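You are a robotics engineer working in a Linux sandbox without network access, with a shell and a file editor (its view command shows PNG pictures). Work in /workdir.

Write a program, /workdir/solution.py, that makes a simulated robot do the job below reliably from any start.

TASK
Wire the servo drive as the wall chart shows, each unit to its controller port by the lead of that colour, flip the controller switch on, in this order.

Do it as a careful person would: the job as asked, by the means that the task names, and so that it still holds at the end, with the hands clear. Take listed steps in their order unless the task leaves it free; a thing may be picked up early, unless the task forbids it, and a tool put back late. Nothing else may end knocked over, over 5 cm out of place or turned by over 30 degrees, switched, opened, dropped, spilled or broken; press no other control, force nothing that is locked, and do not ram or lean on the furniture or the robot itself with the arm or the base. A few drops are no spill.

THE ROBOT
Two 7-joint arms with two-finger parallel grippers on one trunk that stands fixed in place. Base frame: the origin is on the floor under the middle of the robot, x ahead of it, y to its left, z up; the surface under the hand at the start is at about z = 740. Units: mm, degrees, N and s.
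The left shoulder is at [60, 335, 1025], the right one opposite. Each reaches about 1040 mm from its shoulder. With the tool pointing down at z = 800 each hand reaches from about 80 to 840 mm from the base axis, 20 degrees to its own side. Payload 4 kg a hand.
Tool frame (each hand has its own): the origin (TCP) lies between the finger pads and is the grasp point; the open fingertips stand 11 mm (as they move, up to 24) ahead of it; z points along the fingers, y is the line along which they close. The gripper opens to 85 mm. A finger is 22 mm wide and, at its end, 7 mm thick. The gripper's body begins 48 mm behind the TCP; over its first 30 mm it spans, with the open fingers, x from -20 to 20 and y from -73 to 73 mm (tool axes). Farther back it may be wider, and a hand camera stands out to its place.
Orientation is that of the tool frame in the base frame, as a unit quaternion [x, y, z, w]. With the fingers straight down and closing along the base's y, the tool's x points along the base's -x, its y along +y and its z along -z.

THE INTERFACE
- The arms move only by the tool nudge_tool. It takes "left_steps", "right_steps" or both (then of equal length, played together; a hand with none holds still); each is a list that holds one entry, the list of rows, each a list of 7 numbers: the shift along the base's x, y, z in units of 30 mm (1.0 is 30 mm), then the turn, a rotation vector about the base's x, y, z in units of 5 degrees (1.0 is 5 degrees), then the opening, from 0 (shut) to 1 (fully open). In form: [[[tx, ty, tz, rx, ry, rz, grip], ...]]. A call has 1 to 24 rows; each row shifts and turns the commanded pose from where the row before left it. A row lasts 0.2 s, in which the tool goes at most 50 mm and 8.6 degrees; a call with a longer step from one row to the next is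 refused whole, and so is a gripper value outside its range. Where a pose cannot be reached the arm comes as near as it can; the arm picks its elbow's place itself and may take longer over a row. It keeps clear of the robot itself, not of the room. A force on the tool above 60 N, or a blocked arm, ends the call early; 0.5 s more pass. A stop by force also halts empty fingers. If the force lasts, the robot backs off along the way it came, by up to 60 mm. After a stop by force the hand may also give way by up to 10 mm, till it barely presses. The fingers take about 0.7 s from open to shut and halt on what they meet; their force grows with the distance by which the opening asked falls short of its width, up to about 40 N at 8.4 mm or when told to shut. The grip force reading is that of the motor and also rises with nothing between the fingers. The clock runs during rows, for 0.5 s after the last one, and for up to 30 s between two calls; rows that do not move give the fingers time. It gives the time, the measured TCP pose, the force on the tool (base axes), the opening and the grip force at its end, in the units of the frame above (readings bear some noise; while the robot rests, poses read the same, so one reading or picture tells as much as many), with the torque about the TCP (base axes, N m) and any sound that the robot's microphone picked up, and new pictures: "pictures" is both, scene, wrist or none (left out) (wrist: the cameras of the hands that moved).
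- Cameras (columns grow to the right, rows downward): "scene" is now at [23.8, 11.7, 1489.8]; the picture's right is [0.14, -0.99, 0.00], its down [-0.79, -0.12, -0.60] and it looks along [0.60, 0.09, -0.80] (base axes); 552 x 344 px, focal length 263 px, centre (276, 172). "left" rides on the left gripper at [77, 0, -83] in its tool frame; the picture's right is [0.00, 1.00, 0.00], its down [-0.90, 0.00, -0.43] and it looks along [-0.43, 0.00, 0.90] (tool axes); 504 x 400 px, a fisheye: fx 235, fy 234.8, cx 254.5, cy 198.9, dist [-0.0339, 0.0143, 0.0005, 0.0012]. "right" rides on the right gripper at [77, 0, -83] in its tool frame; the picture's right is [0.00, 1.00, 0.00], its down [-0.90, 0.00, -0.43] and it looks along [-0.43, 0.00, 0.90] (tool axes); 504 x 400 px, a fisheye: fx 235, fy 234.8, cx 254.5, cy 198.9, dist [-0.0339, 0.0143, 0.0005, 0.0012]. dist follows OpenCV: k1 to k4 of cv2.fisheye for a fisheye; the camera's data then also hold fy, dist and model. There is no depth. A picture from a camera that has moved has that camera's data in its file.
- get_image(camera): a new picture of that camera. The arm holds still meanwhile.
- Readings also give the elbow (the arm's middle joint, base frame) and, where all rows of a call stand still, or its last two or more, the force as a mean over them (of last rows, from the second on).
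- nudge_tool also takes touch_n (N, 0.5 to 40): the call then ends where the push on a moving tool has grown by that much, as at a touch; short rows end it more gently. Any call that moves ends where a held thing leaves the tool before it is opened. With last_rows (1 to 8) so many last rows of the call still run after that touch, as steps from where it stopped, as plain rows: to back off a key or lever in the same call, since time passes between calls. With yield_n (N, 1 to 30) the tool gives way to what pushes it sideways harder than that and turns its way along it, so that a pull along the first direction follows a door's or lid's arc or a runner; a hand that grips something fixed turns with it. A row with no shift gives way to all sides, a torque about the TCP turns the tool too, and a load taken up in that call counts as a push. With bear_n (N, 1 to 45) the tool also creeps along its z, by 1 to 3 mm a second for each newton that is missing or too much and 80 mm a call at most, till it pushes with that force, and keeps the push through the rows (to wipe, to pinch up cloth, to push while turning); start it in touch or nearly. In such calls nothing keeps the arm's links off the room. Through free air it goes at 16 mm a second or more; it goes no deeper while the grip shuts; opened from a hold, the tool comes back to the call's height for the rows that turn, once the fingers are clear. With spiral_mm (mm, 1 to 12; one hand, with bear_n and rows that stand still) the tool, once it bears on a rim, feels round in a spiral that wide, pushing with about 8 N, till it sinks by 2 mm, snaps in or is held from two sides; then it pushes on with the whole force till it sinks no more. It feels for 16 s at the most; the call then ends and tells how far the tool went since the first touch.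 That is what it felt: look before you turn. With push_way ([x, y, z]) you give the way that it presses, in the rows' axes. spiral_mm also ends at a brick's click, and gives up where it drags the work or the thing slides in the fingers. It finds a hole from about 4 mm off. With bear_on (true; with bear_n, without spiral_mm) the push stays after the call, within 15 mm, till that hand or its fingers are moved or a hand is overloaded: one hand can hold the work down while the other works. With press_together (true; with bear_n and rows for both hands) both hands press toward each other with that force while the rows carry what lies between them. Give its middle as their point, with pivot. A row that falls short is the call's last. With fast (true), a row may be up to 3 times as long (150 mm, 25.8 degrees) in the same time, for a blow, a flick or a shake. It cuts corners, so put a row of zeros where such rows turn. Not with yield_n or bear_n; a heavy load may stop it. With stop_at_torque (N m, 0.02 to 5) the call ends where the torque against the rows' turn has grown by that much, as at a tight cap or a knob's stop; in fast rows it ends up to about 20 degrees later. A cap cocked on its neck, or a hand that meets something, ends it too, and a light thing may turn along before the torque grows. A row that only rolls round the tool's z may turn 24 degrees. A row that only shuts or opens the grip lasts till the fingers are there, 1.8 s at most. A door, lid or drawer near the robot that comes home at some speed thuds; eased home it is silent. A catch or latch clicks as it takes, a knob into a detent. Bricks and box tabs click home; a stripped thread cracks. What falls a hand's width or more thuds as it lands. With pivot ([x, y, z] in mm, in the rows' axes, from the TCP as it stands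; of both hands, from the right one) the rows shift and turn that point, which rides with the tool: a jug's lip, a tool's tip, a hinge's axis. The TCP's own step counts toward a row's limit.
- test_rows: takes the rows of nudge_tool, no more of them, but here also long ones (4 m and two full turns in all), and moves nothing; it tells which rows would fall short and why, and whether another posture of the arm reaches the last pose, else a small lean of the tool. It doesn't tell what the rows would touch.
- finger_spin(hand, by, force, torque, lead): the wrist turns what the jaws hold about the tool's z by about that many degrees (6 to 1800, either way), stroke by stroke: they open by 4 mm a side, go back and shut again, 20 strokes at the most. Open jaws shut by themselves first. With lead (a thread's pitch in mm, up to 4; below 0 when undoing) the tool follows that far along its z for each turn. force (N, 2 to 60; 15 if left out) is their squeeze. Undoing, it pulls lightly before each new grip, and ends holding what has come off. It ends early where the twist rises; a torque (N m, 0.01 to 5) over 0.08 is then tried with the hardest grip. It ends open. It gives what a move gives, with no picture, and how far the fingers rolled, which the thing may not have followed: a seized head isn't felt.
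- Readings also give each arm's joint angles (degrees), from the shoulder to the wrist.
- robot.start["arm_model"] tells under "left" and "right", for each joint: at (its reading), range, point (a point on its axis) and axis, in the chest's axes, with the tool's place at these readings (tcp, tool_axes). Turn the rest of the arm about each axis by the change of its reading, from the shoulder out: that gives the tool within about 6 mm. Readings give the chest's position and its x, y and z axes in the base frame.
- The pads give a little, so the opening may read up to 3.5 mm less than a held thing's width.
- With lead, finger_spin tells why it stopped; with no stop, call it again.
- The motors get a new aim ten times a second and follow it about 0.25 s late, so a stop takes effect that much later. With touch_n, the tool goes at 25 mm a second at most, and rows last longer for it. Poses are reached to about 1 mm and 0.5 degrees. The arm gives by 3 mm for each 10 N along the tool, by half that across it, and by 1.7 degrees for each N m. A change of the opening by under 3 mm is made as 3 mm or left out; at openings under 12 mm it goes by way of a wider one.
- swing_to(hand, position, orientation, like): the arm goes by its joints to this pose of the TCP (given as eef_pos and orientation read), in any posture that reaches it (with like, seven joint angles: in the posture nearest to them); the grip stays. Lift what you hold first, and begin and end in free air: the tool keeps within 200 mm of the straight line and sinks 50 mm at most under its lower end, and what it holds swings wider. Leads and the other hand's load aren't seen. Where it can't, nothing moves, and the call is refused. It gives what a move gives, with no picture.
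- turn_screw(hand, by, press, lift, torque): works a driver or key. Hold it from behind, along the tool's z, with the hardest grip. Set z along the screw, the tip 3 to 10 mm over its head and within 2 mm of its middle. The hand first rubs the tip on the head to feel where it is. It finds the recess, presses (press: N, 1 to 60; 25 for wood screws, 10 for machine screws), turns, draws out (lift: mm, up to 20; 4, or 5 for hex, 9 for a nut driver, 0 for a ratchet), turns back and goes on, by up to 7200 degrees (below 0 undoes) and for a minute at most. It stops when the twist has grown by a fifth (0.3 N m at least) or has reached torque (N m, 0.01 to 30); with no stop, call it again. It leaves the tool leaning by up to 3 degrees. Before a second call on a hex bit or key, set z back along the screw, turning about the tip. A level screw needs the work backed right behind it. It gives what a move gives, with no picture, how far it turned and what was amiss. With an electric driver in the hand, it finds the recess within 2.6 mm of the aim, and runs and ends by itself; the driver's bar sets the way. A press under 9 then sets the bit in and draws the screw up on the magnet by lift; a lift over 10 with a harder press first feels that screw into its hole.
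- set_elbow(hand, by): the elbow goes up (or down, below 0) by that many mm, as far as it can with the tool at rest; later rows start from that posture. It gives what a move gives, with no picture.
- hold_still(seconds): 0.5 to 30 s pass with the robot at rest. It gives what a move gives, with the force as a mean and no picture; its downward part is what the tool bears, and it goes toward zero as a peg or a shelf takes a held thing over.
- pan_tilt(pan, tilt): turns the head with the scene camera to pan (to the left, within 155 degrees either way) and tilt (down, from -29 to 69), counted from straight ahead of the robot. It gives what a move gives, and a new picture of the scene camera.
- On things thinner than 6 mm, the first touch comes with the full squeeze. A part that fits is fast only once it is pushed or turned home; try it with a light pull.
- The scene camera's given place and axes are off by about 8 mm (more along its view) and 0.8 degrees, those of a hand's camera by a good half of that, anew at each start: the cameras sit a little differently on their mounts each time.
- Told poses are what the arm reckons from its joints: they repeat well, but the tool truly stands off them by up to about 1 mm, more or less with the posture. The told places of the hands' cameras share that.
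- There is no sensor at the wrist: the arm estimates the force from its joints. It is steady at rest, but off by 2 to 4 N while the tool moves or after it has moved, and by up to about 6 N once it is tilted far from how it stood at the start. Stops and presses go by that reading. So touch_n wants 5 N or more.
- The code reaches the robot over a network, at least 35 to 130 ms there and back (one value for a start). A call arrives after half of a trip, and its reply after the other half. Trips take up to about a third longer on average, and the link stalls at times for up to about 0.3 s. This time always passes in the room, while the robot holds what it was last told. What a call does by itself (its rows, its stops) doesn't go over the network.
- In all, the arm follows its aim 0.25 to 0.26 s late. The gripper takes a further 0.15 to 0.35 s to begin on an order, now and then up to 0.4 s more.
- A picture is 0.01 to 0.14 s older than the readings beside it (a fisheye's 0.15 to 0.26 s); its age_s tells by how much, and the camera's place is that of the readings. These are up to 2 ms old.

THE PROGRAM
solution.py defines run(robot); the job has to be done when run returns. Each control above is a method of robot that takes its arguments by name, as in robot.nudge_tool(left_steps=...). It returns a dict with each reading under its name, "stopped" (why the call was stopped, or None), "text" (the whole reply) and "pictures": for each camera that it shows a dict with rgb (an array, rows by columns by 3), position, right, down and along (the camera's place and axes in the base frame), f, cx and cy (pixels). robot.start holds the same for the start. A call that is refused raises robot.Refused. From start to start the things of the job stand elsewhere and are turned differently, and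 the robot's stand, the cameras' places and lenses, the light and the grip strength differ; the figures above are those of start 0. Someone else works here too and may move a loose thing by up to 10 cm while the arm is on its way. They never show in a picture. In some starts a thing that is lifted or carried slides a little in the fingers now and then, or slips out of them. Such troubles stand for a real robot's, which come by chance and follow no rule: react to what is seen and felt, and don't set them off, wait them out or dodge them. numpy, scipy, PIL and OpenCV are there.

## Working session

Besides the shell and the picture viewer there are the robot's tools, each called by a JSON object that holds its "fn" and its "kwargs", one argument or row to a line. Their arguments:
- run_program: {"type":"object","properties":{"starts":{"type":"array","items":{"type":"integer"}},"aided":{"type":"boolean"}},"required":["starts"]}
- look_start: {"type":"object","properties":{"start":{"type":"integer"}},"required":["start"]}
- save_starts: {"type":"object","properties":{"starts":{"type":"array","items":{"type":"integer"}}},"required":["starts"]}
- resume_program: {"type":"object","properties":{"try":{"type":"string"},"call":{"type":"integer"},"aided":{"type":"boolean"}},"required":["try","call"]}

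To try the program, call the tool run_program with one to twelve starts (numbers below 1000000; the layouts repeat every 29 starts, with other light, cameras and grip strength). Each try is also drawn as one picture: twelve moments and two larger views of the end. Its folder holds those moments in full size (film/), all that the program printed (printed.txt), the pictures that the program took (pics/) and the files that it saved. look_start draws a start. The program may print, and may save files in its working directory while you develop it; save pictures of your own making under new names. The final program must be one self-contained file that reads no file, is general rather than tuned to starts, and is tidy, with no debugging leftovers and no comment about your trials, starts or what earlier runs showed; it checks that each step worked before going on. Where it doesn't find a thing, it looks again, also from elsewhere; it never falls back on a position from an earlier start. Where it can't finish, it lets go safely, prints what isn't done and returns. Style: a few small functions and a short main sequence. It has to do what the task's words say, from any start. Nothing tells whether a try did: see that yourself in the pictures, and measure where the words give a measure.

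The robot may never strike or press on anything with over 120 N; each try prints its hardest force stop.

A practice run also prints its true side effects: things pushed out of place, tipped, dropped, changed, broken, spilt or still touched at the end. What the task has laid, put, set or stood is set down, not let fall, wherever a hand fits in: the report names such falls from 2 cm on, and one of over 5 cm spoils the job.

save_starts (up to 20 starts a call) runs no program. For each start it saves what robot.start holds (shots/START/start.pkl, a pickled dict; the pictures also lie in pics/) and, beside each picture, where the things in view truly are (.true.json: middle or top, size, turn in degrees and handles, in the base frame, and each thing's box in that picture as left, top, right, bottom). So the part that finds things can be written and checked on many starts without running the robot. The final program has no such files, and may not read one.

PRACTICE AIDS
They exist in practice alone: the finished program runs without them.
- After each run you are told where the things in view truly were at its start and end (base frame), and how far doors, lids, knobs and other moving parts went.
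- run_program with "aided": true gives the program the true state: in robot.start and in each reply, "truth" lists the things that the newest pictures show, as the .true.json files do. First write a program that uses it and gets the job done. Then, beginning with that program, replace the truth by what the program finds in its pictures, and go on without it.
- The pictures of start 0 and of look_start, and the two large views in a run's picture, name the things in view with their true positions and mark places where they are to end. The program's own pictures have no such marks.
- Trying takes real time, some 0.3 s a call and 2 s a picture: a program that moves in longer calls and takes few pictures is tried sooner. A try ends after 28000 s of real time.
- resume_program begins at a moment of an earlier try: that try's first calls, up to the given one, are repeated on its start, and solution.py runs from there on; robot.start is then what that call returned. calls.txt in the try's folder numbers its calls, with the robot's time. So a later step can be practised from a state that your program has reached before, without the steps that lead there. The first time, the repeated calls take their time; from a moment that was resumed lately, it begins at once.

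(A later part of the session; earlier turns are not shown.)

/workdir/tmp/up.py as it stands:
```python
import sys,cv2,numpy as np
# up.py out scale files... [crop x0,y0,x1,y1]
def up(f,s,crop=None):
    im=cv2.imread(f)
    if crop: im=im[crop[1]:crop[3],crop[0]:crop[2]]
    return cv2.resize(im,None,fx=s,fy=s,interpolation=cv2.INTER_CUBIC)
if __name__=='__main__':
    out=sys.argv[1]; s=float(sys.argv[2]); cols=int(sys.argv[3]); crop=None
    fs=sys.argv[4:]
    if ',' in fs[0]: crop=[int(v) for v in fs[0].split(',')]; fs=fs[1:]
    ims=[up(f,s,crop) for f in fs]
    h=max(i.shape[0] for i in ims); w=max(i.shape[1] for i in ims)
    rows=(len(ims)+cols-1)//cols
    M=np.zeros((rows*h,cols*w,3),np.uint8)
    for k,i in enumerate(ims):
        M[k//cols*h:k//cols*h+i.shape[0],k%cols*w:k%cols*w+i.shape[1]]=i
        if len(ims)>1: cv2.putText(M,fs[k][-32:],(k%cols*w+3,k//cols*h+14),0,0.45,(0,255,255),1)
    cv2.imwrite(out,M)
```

View /workdir/tmp/a.png

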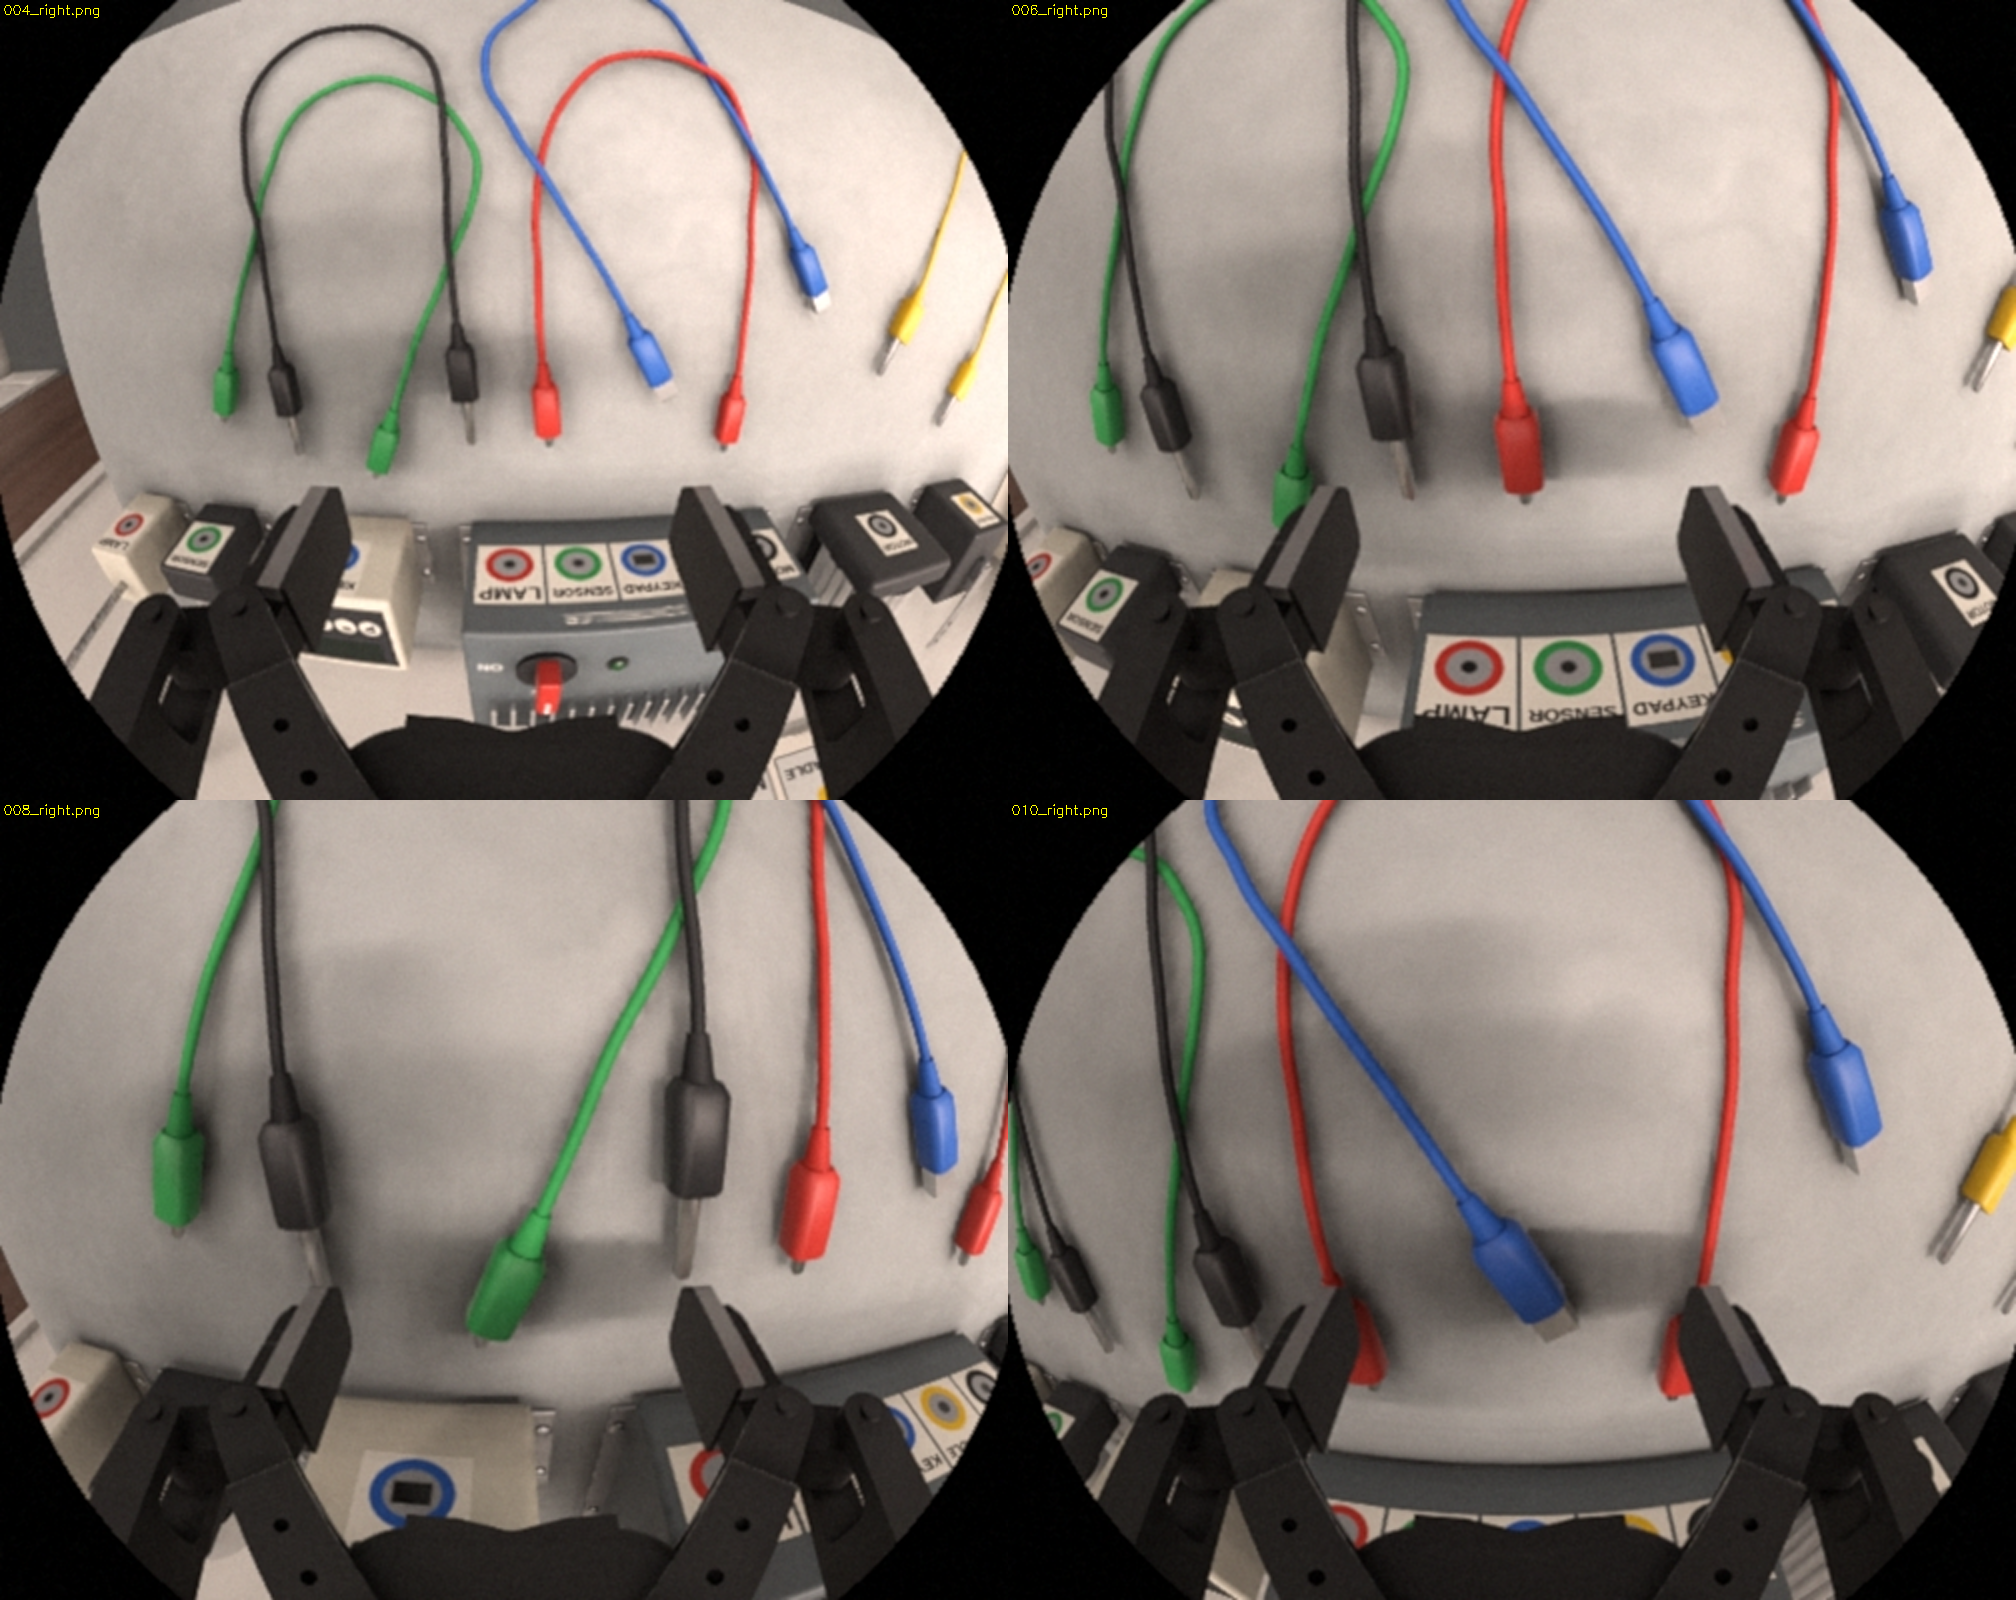

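View /workdir/tmp/b.png

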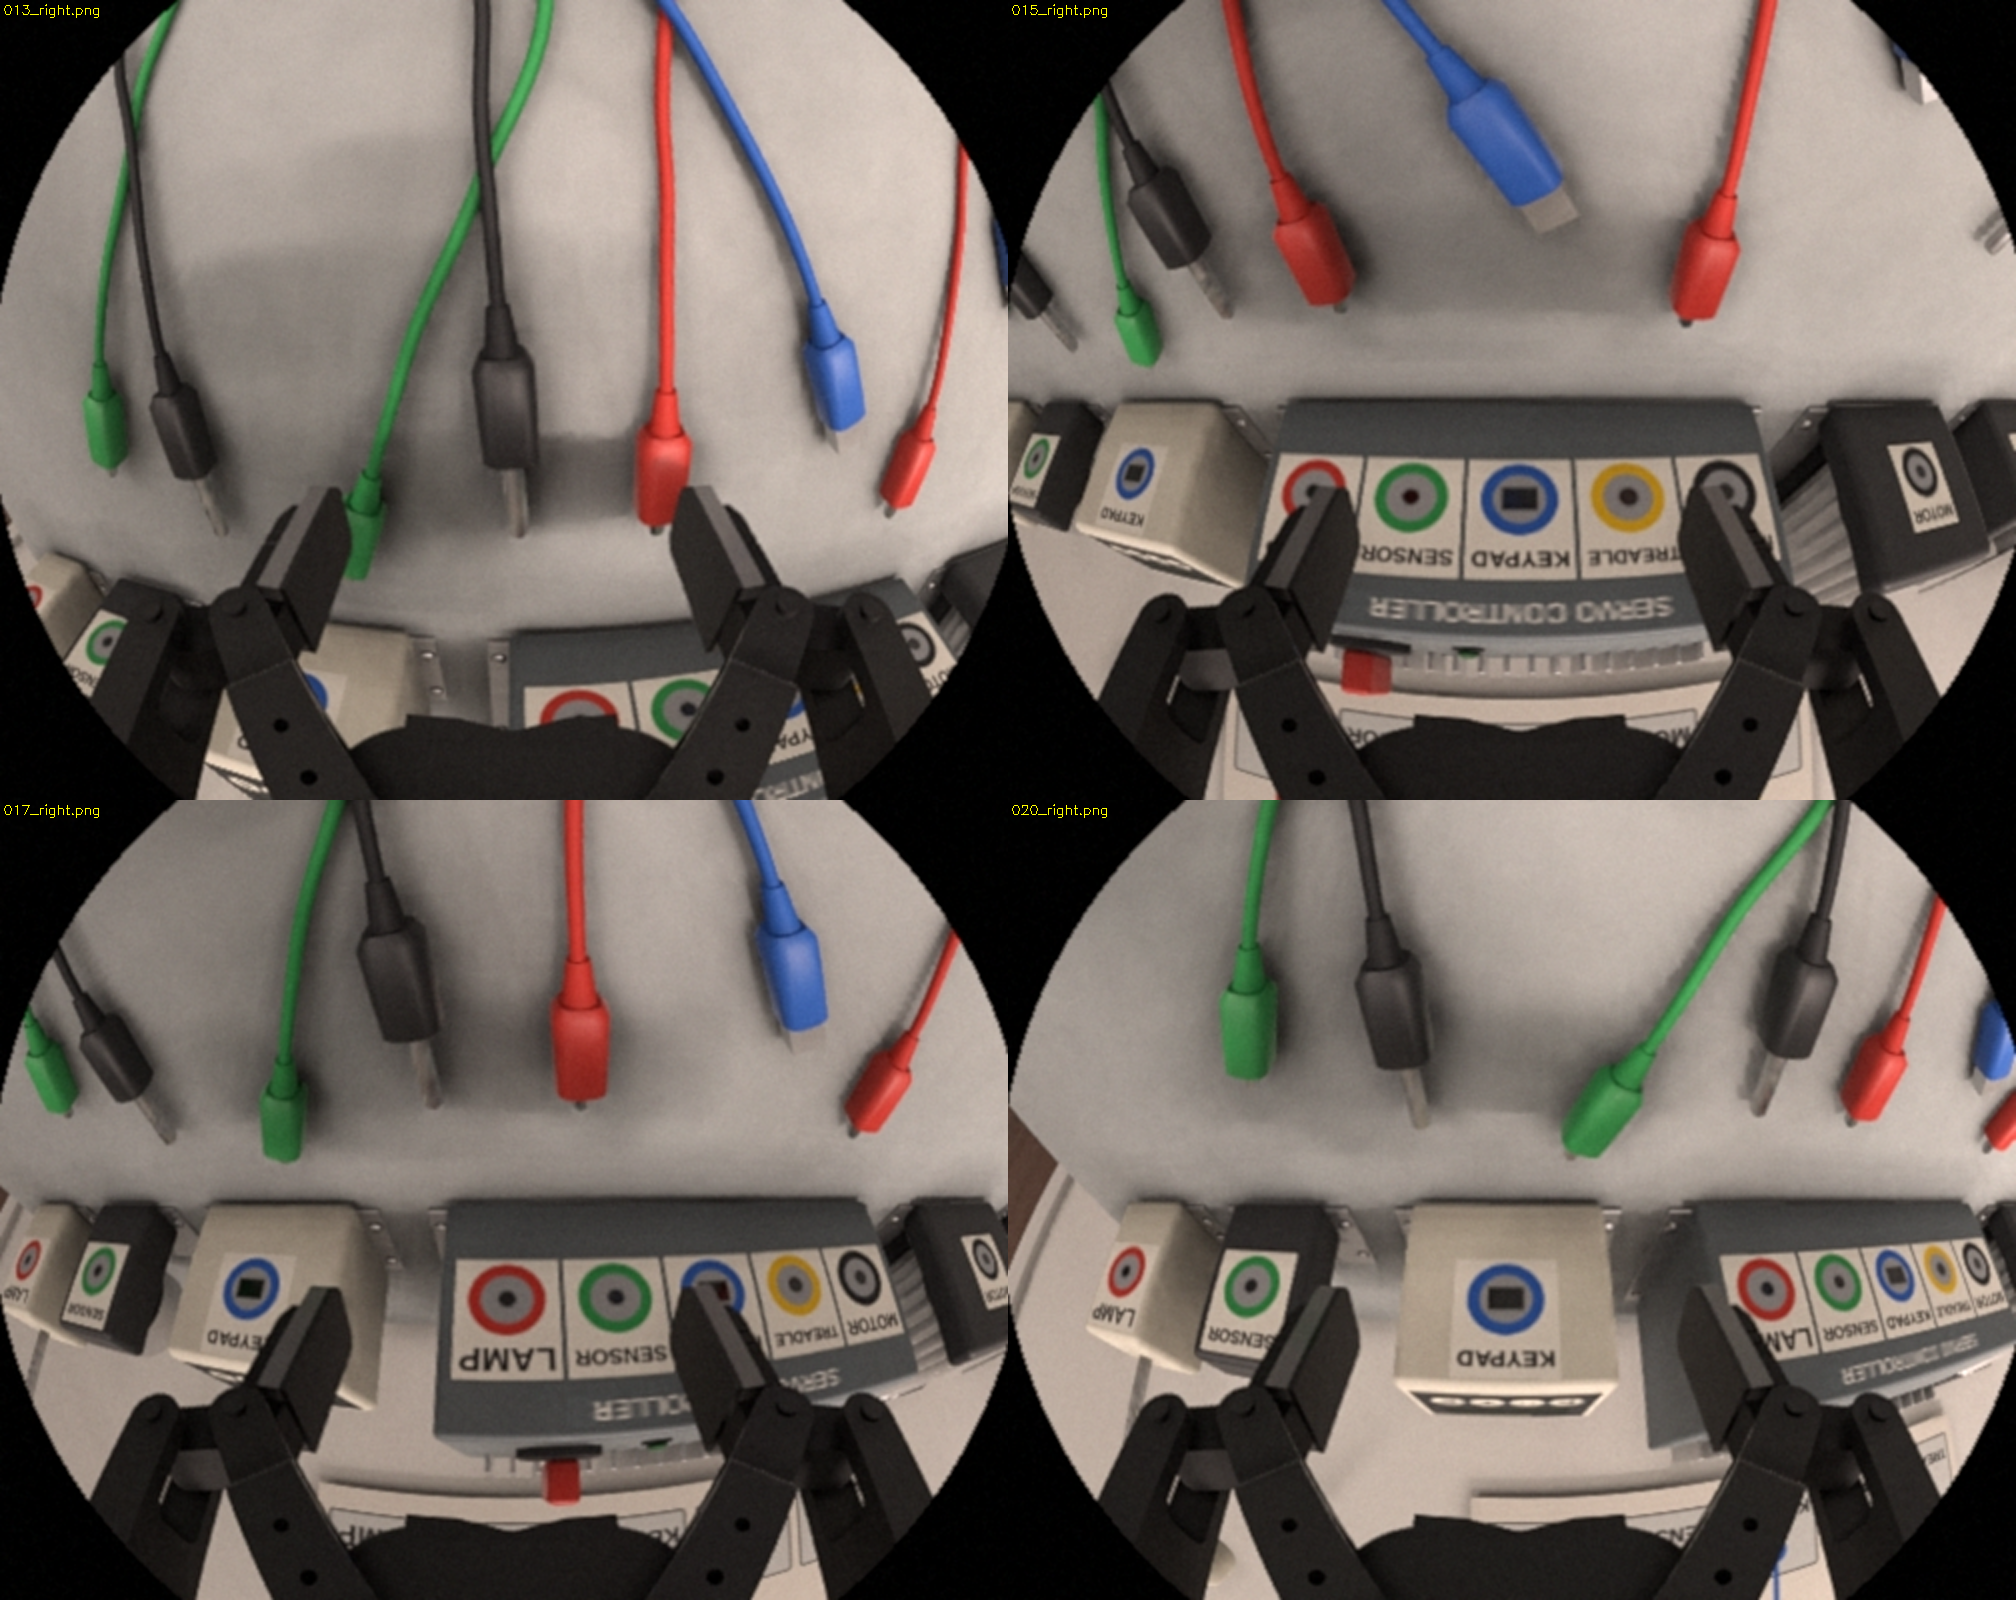

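View /workdir/tmp/c.png

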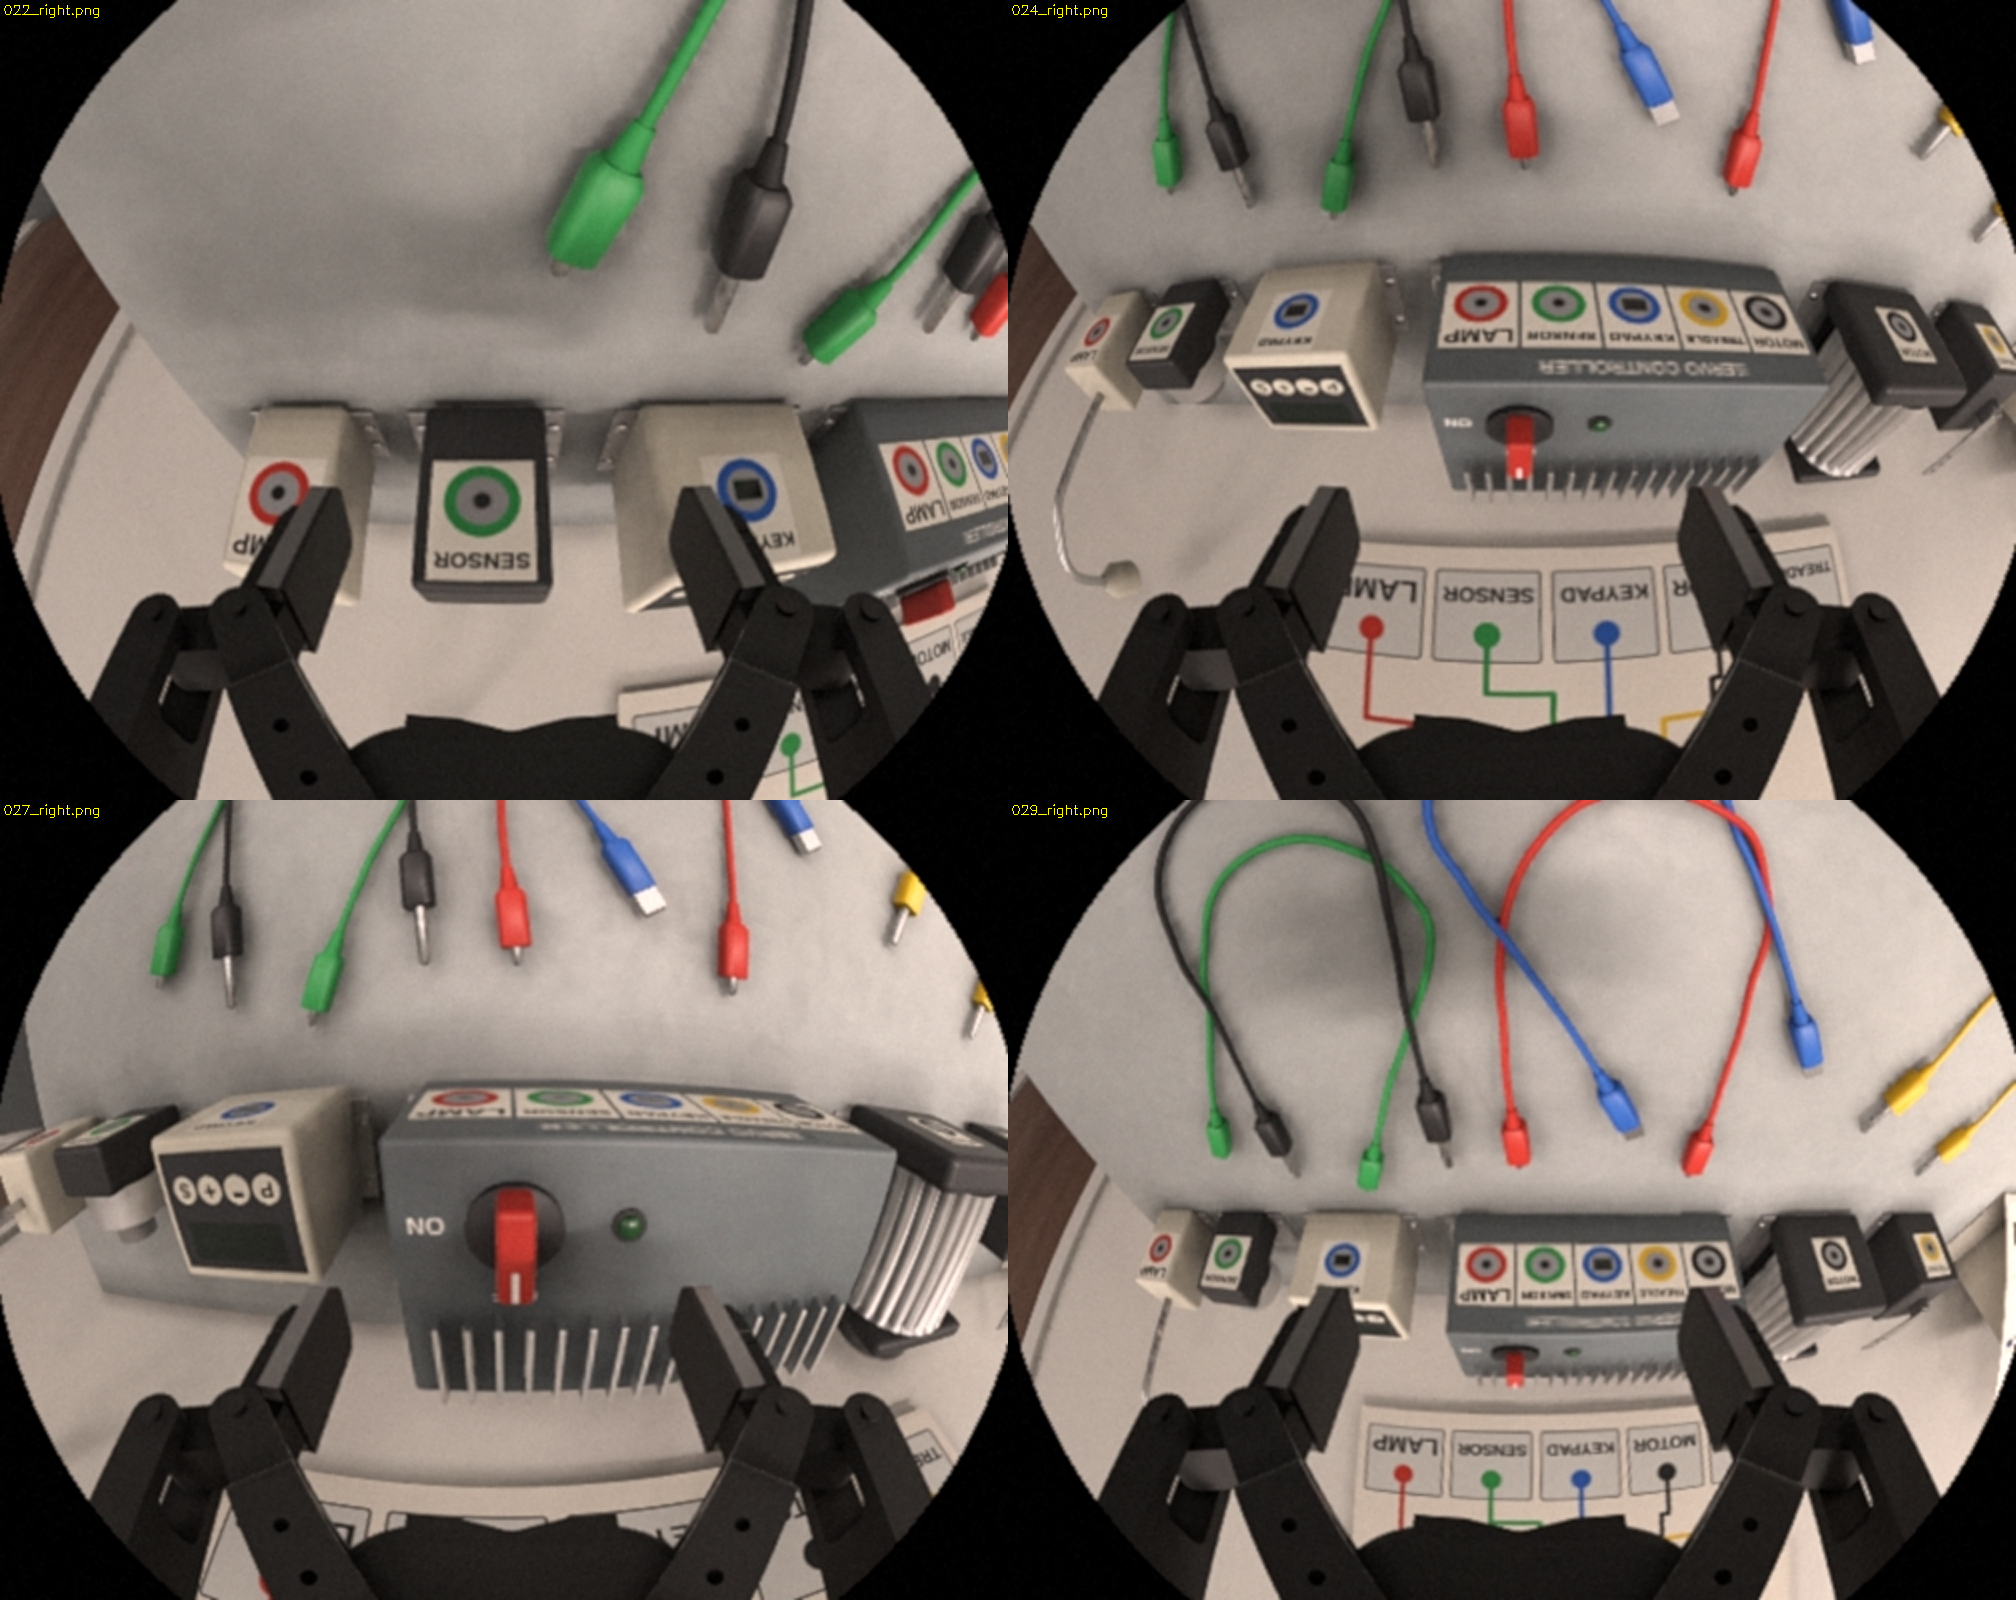

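```bash
cd /workdir; cd runs/003_start0/pics; python3 /workdir/tmp/up.py /workdir/tmp/a.png 1.6 2 03[358]_left.png 039_scene.png; cat ../printed.txt | head -5
```

```text
left t 2.3 err [-0.2  0.1  0.6] 0.16 F [0.2, 1.2, 1.9] gap 85.0 q [-69.7, 15.3, -73.7, 90.1, 14.7, 85.6, 175.5]
right t 5.3 err [0.2 0.3 0.4] 0.0 F [0.0, -1.8, -0.6] gap 85.0 q [27.1, 42.0, -2.2, 72.0, 1.6, 66.0, 150.6]
t: 5.3
left_eef_pos: [400.0, 400.0, 1100.3]
left_orientation: [0.0, 1.0, 0.0, 0.0]
```

View /workdir/tmp/a.png

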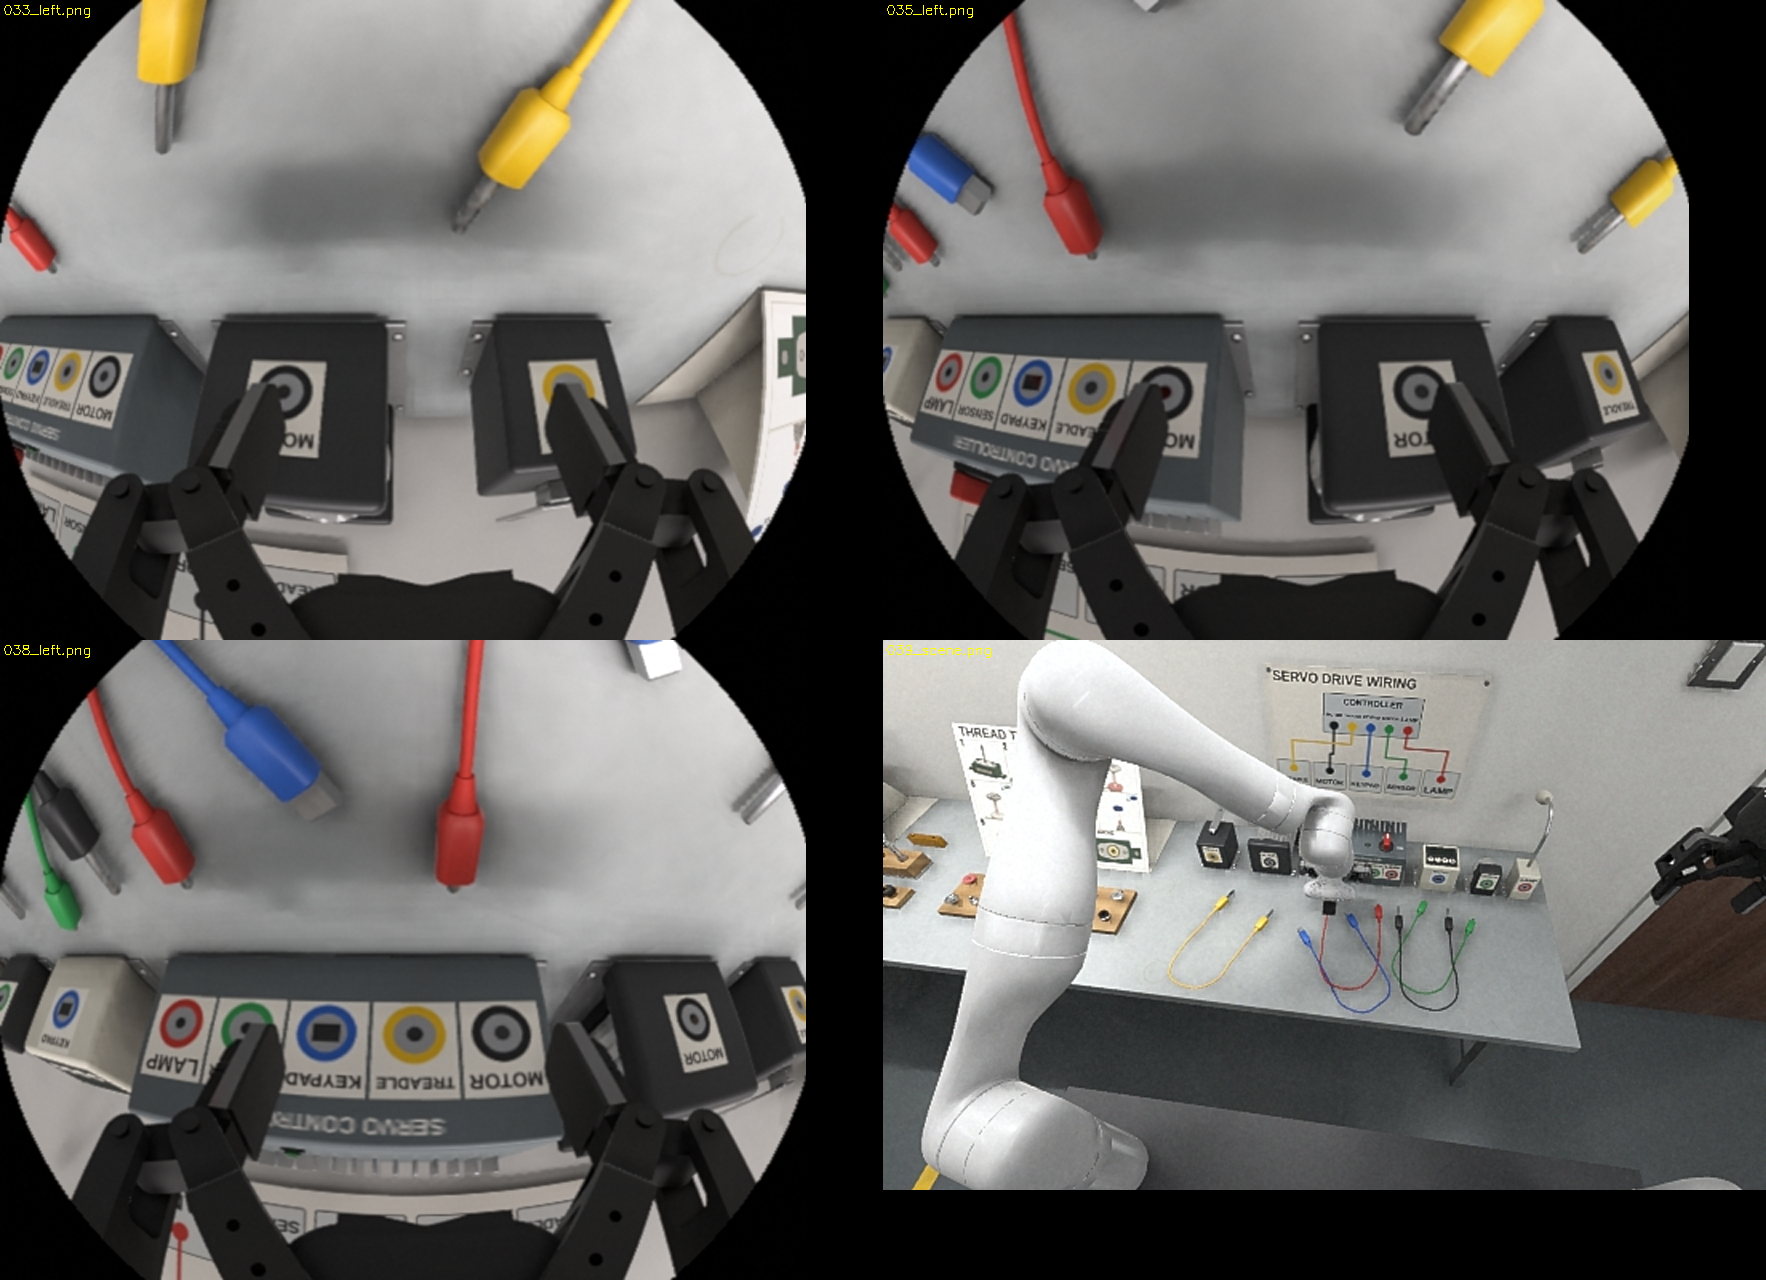

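```bash
cd /workdir; cat > dev/cam.py <<'E'
import numpy as np, cv2, pickle
from scipy.spatial.transform import Rotation as Rot
from scipy.optimize import least_squares
from scipy.ndimage import map_coordinates
def axes(p): return np.array([p['right'],p['down'],p['along']],float).T
def proj(p,X,fix=np.zeros(6)):
    A=axes(p); u,s,vt=np.linalg.svd(A); A=u@vt
    o=np.array(p['position'])+A@fix[:3]; A=A@Rot.from_rotvec(fix[3:6],degrees=True).as_matrix()
    c=(np.asarray(X,float)-o)@A
    r=np.hypot(c[...,0],c[...,1])+1e-9; th=np.arctan2(r,c[...,2]); k=p['dist']
    d=th*(1+k[0]*th**2+k[1]*th**4+k[2]*th**6+k[3]*th**8)
    return np.stack([p['cx']+p['f']*d*c[...,0]/r,p['cy']+p['fy']*d*c[...,1]/r],-1)
def samp(p,X,fix=np.zeros(6)):
    uv=proj(p,X,fix).astype(np.float32)
    return cv2.remap(p['rgb'],uv[...,0],uv[...,1],cv2.INTER_CUBIC)
E
cat > tmp/r1.py <<'E'
import sys; sys.path.insert(0,'dev')
from cam import *
L=pickle.load(open('runs/003_start0/log.pkl','rb'))
ims=[]
for i in (5,6,7,8,9,11,12,13,14):
    p=L[i][2]
    y,z=np.meshgrid(np.arange(380,-400,-0.4),np.arange(830,755,-0.4))
    ims.append(samp(p,np.stack([0*y+690,y,z],-1)))
cv2.imwrite('tmp/a.png',np.vstack(ims)[...,::-1])
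E
python3 tmp/r1.py
```

```text
(no output)
```

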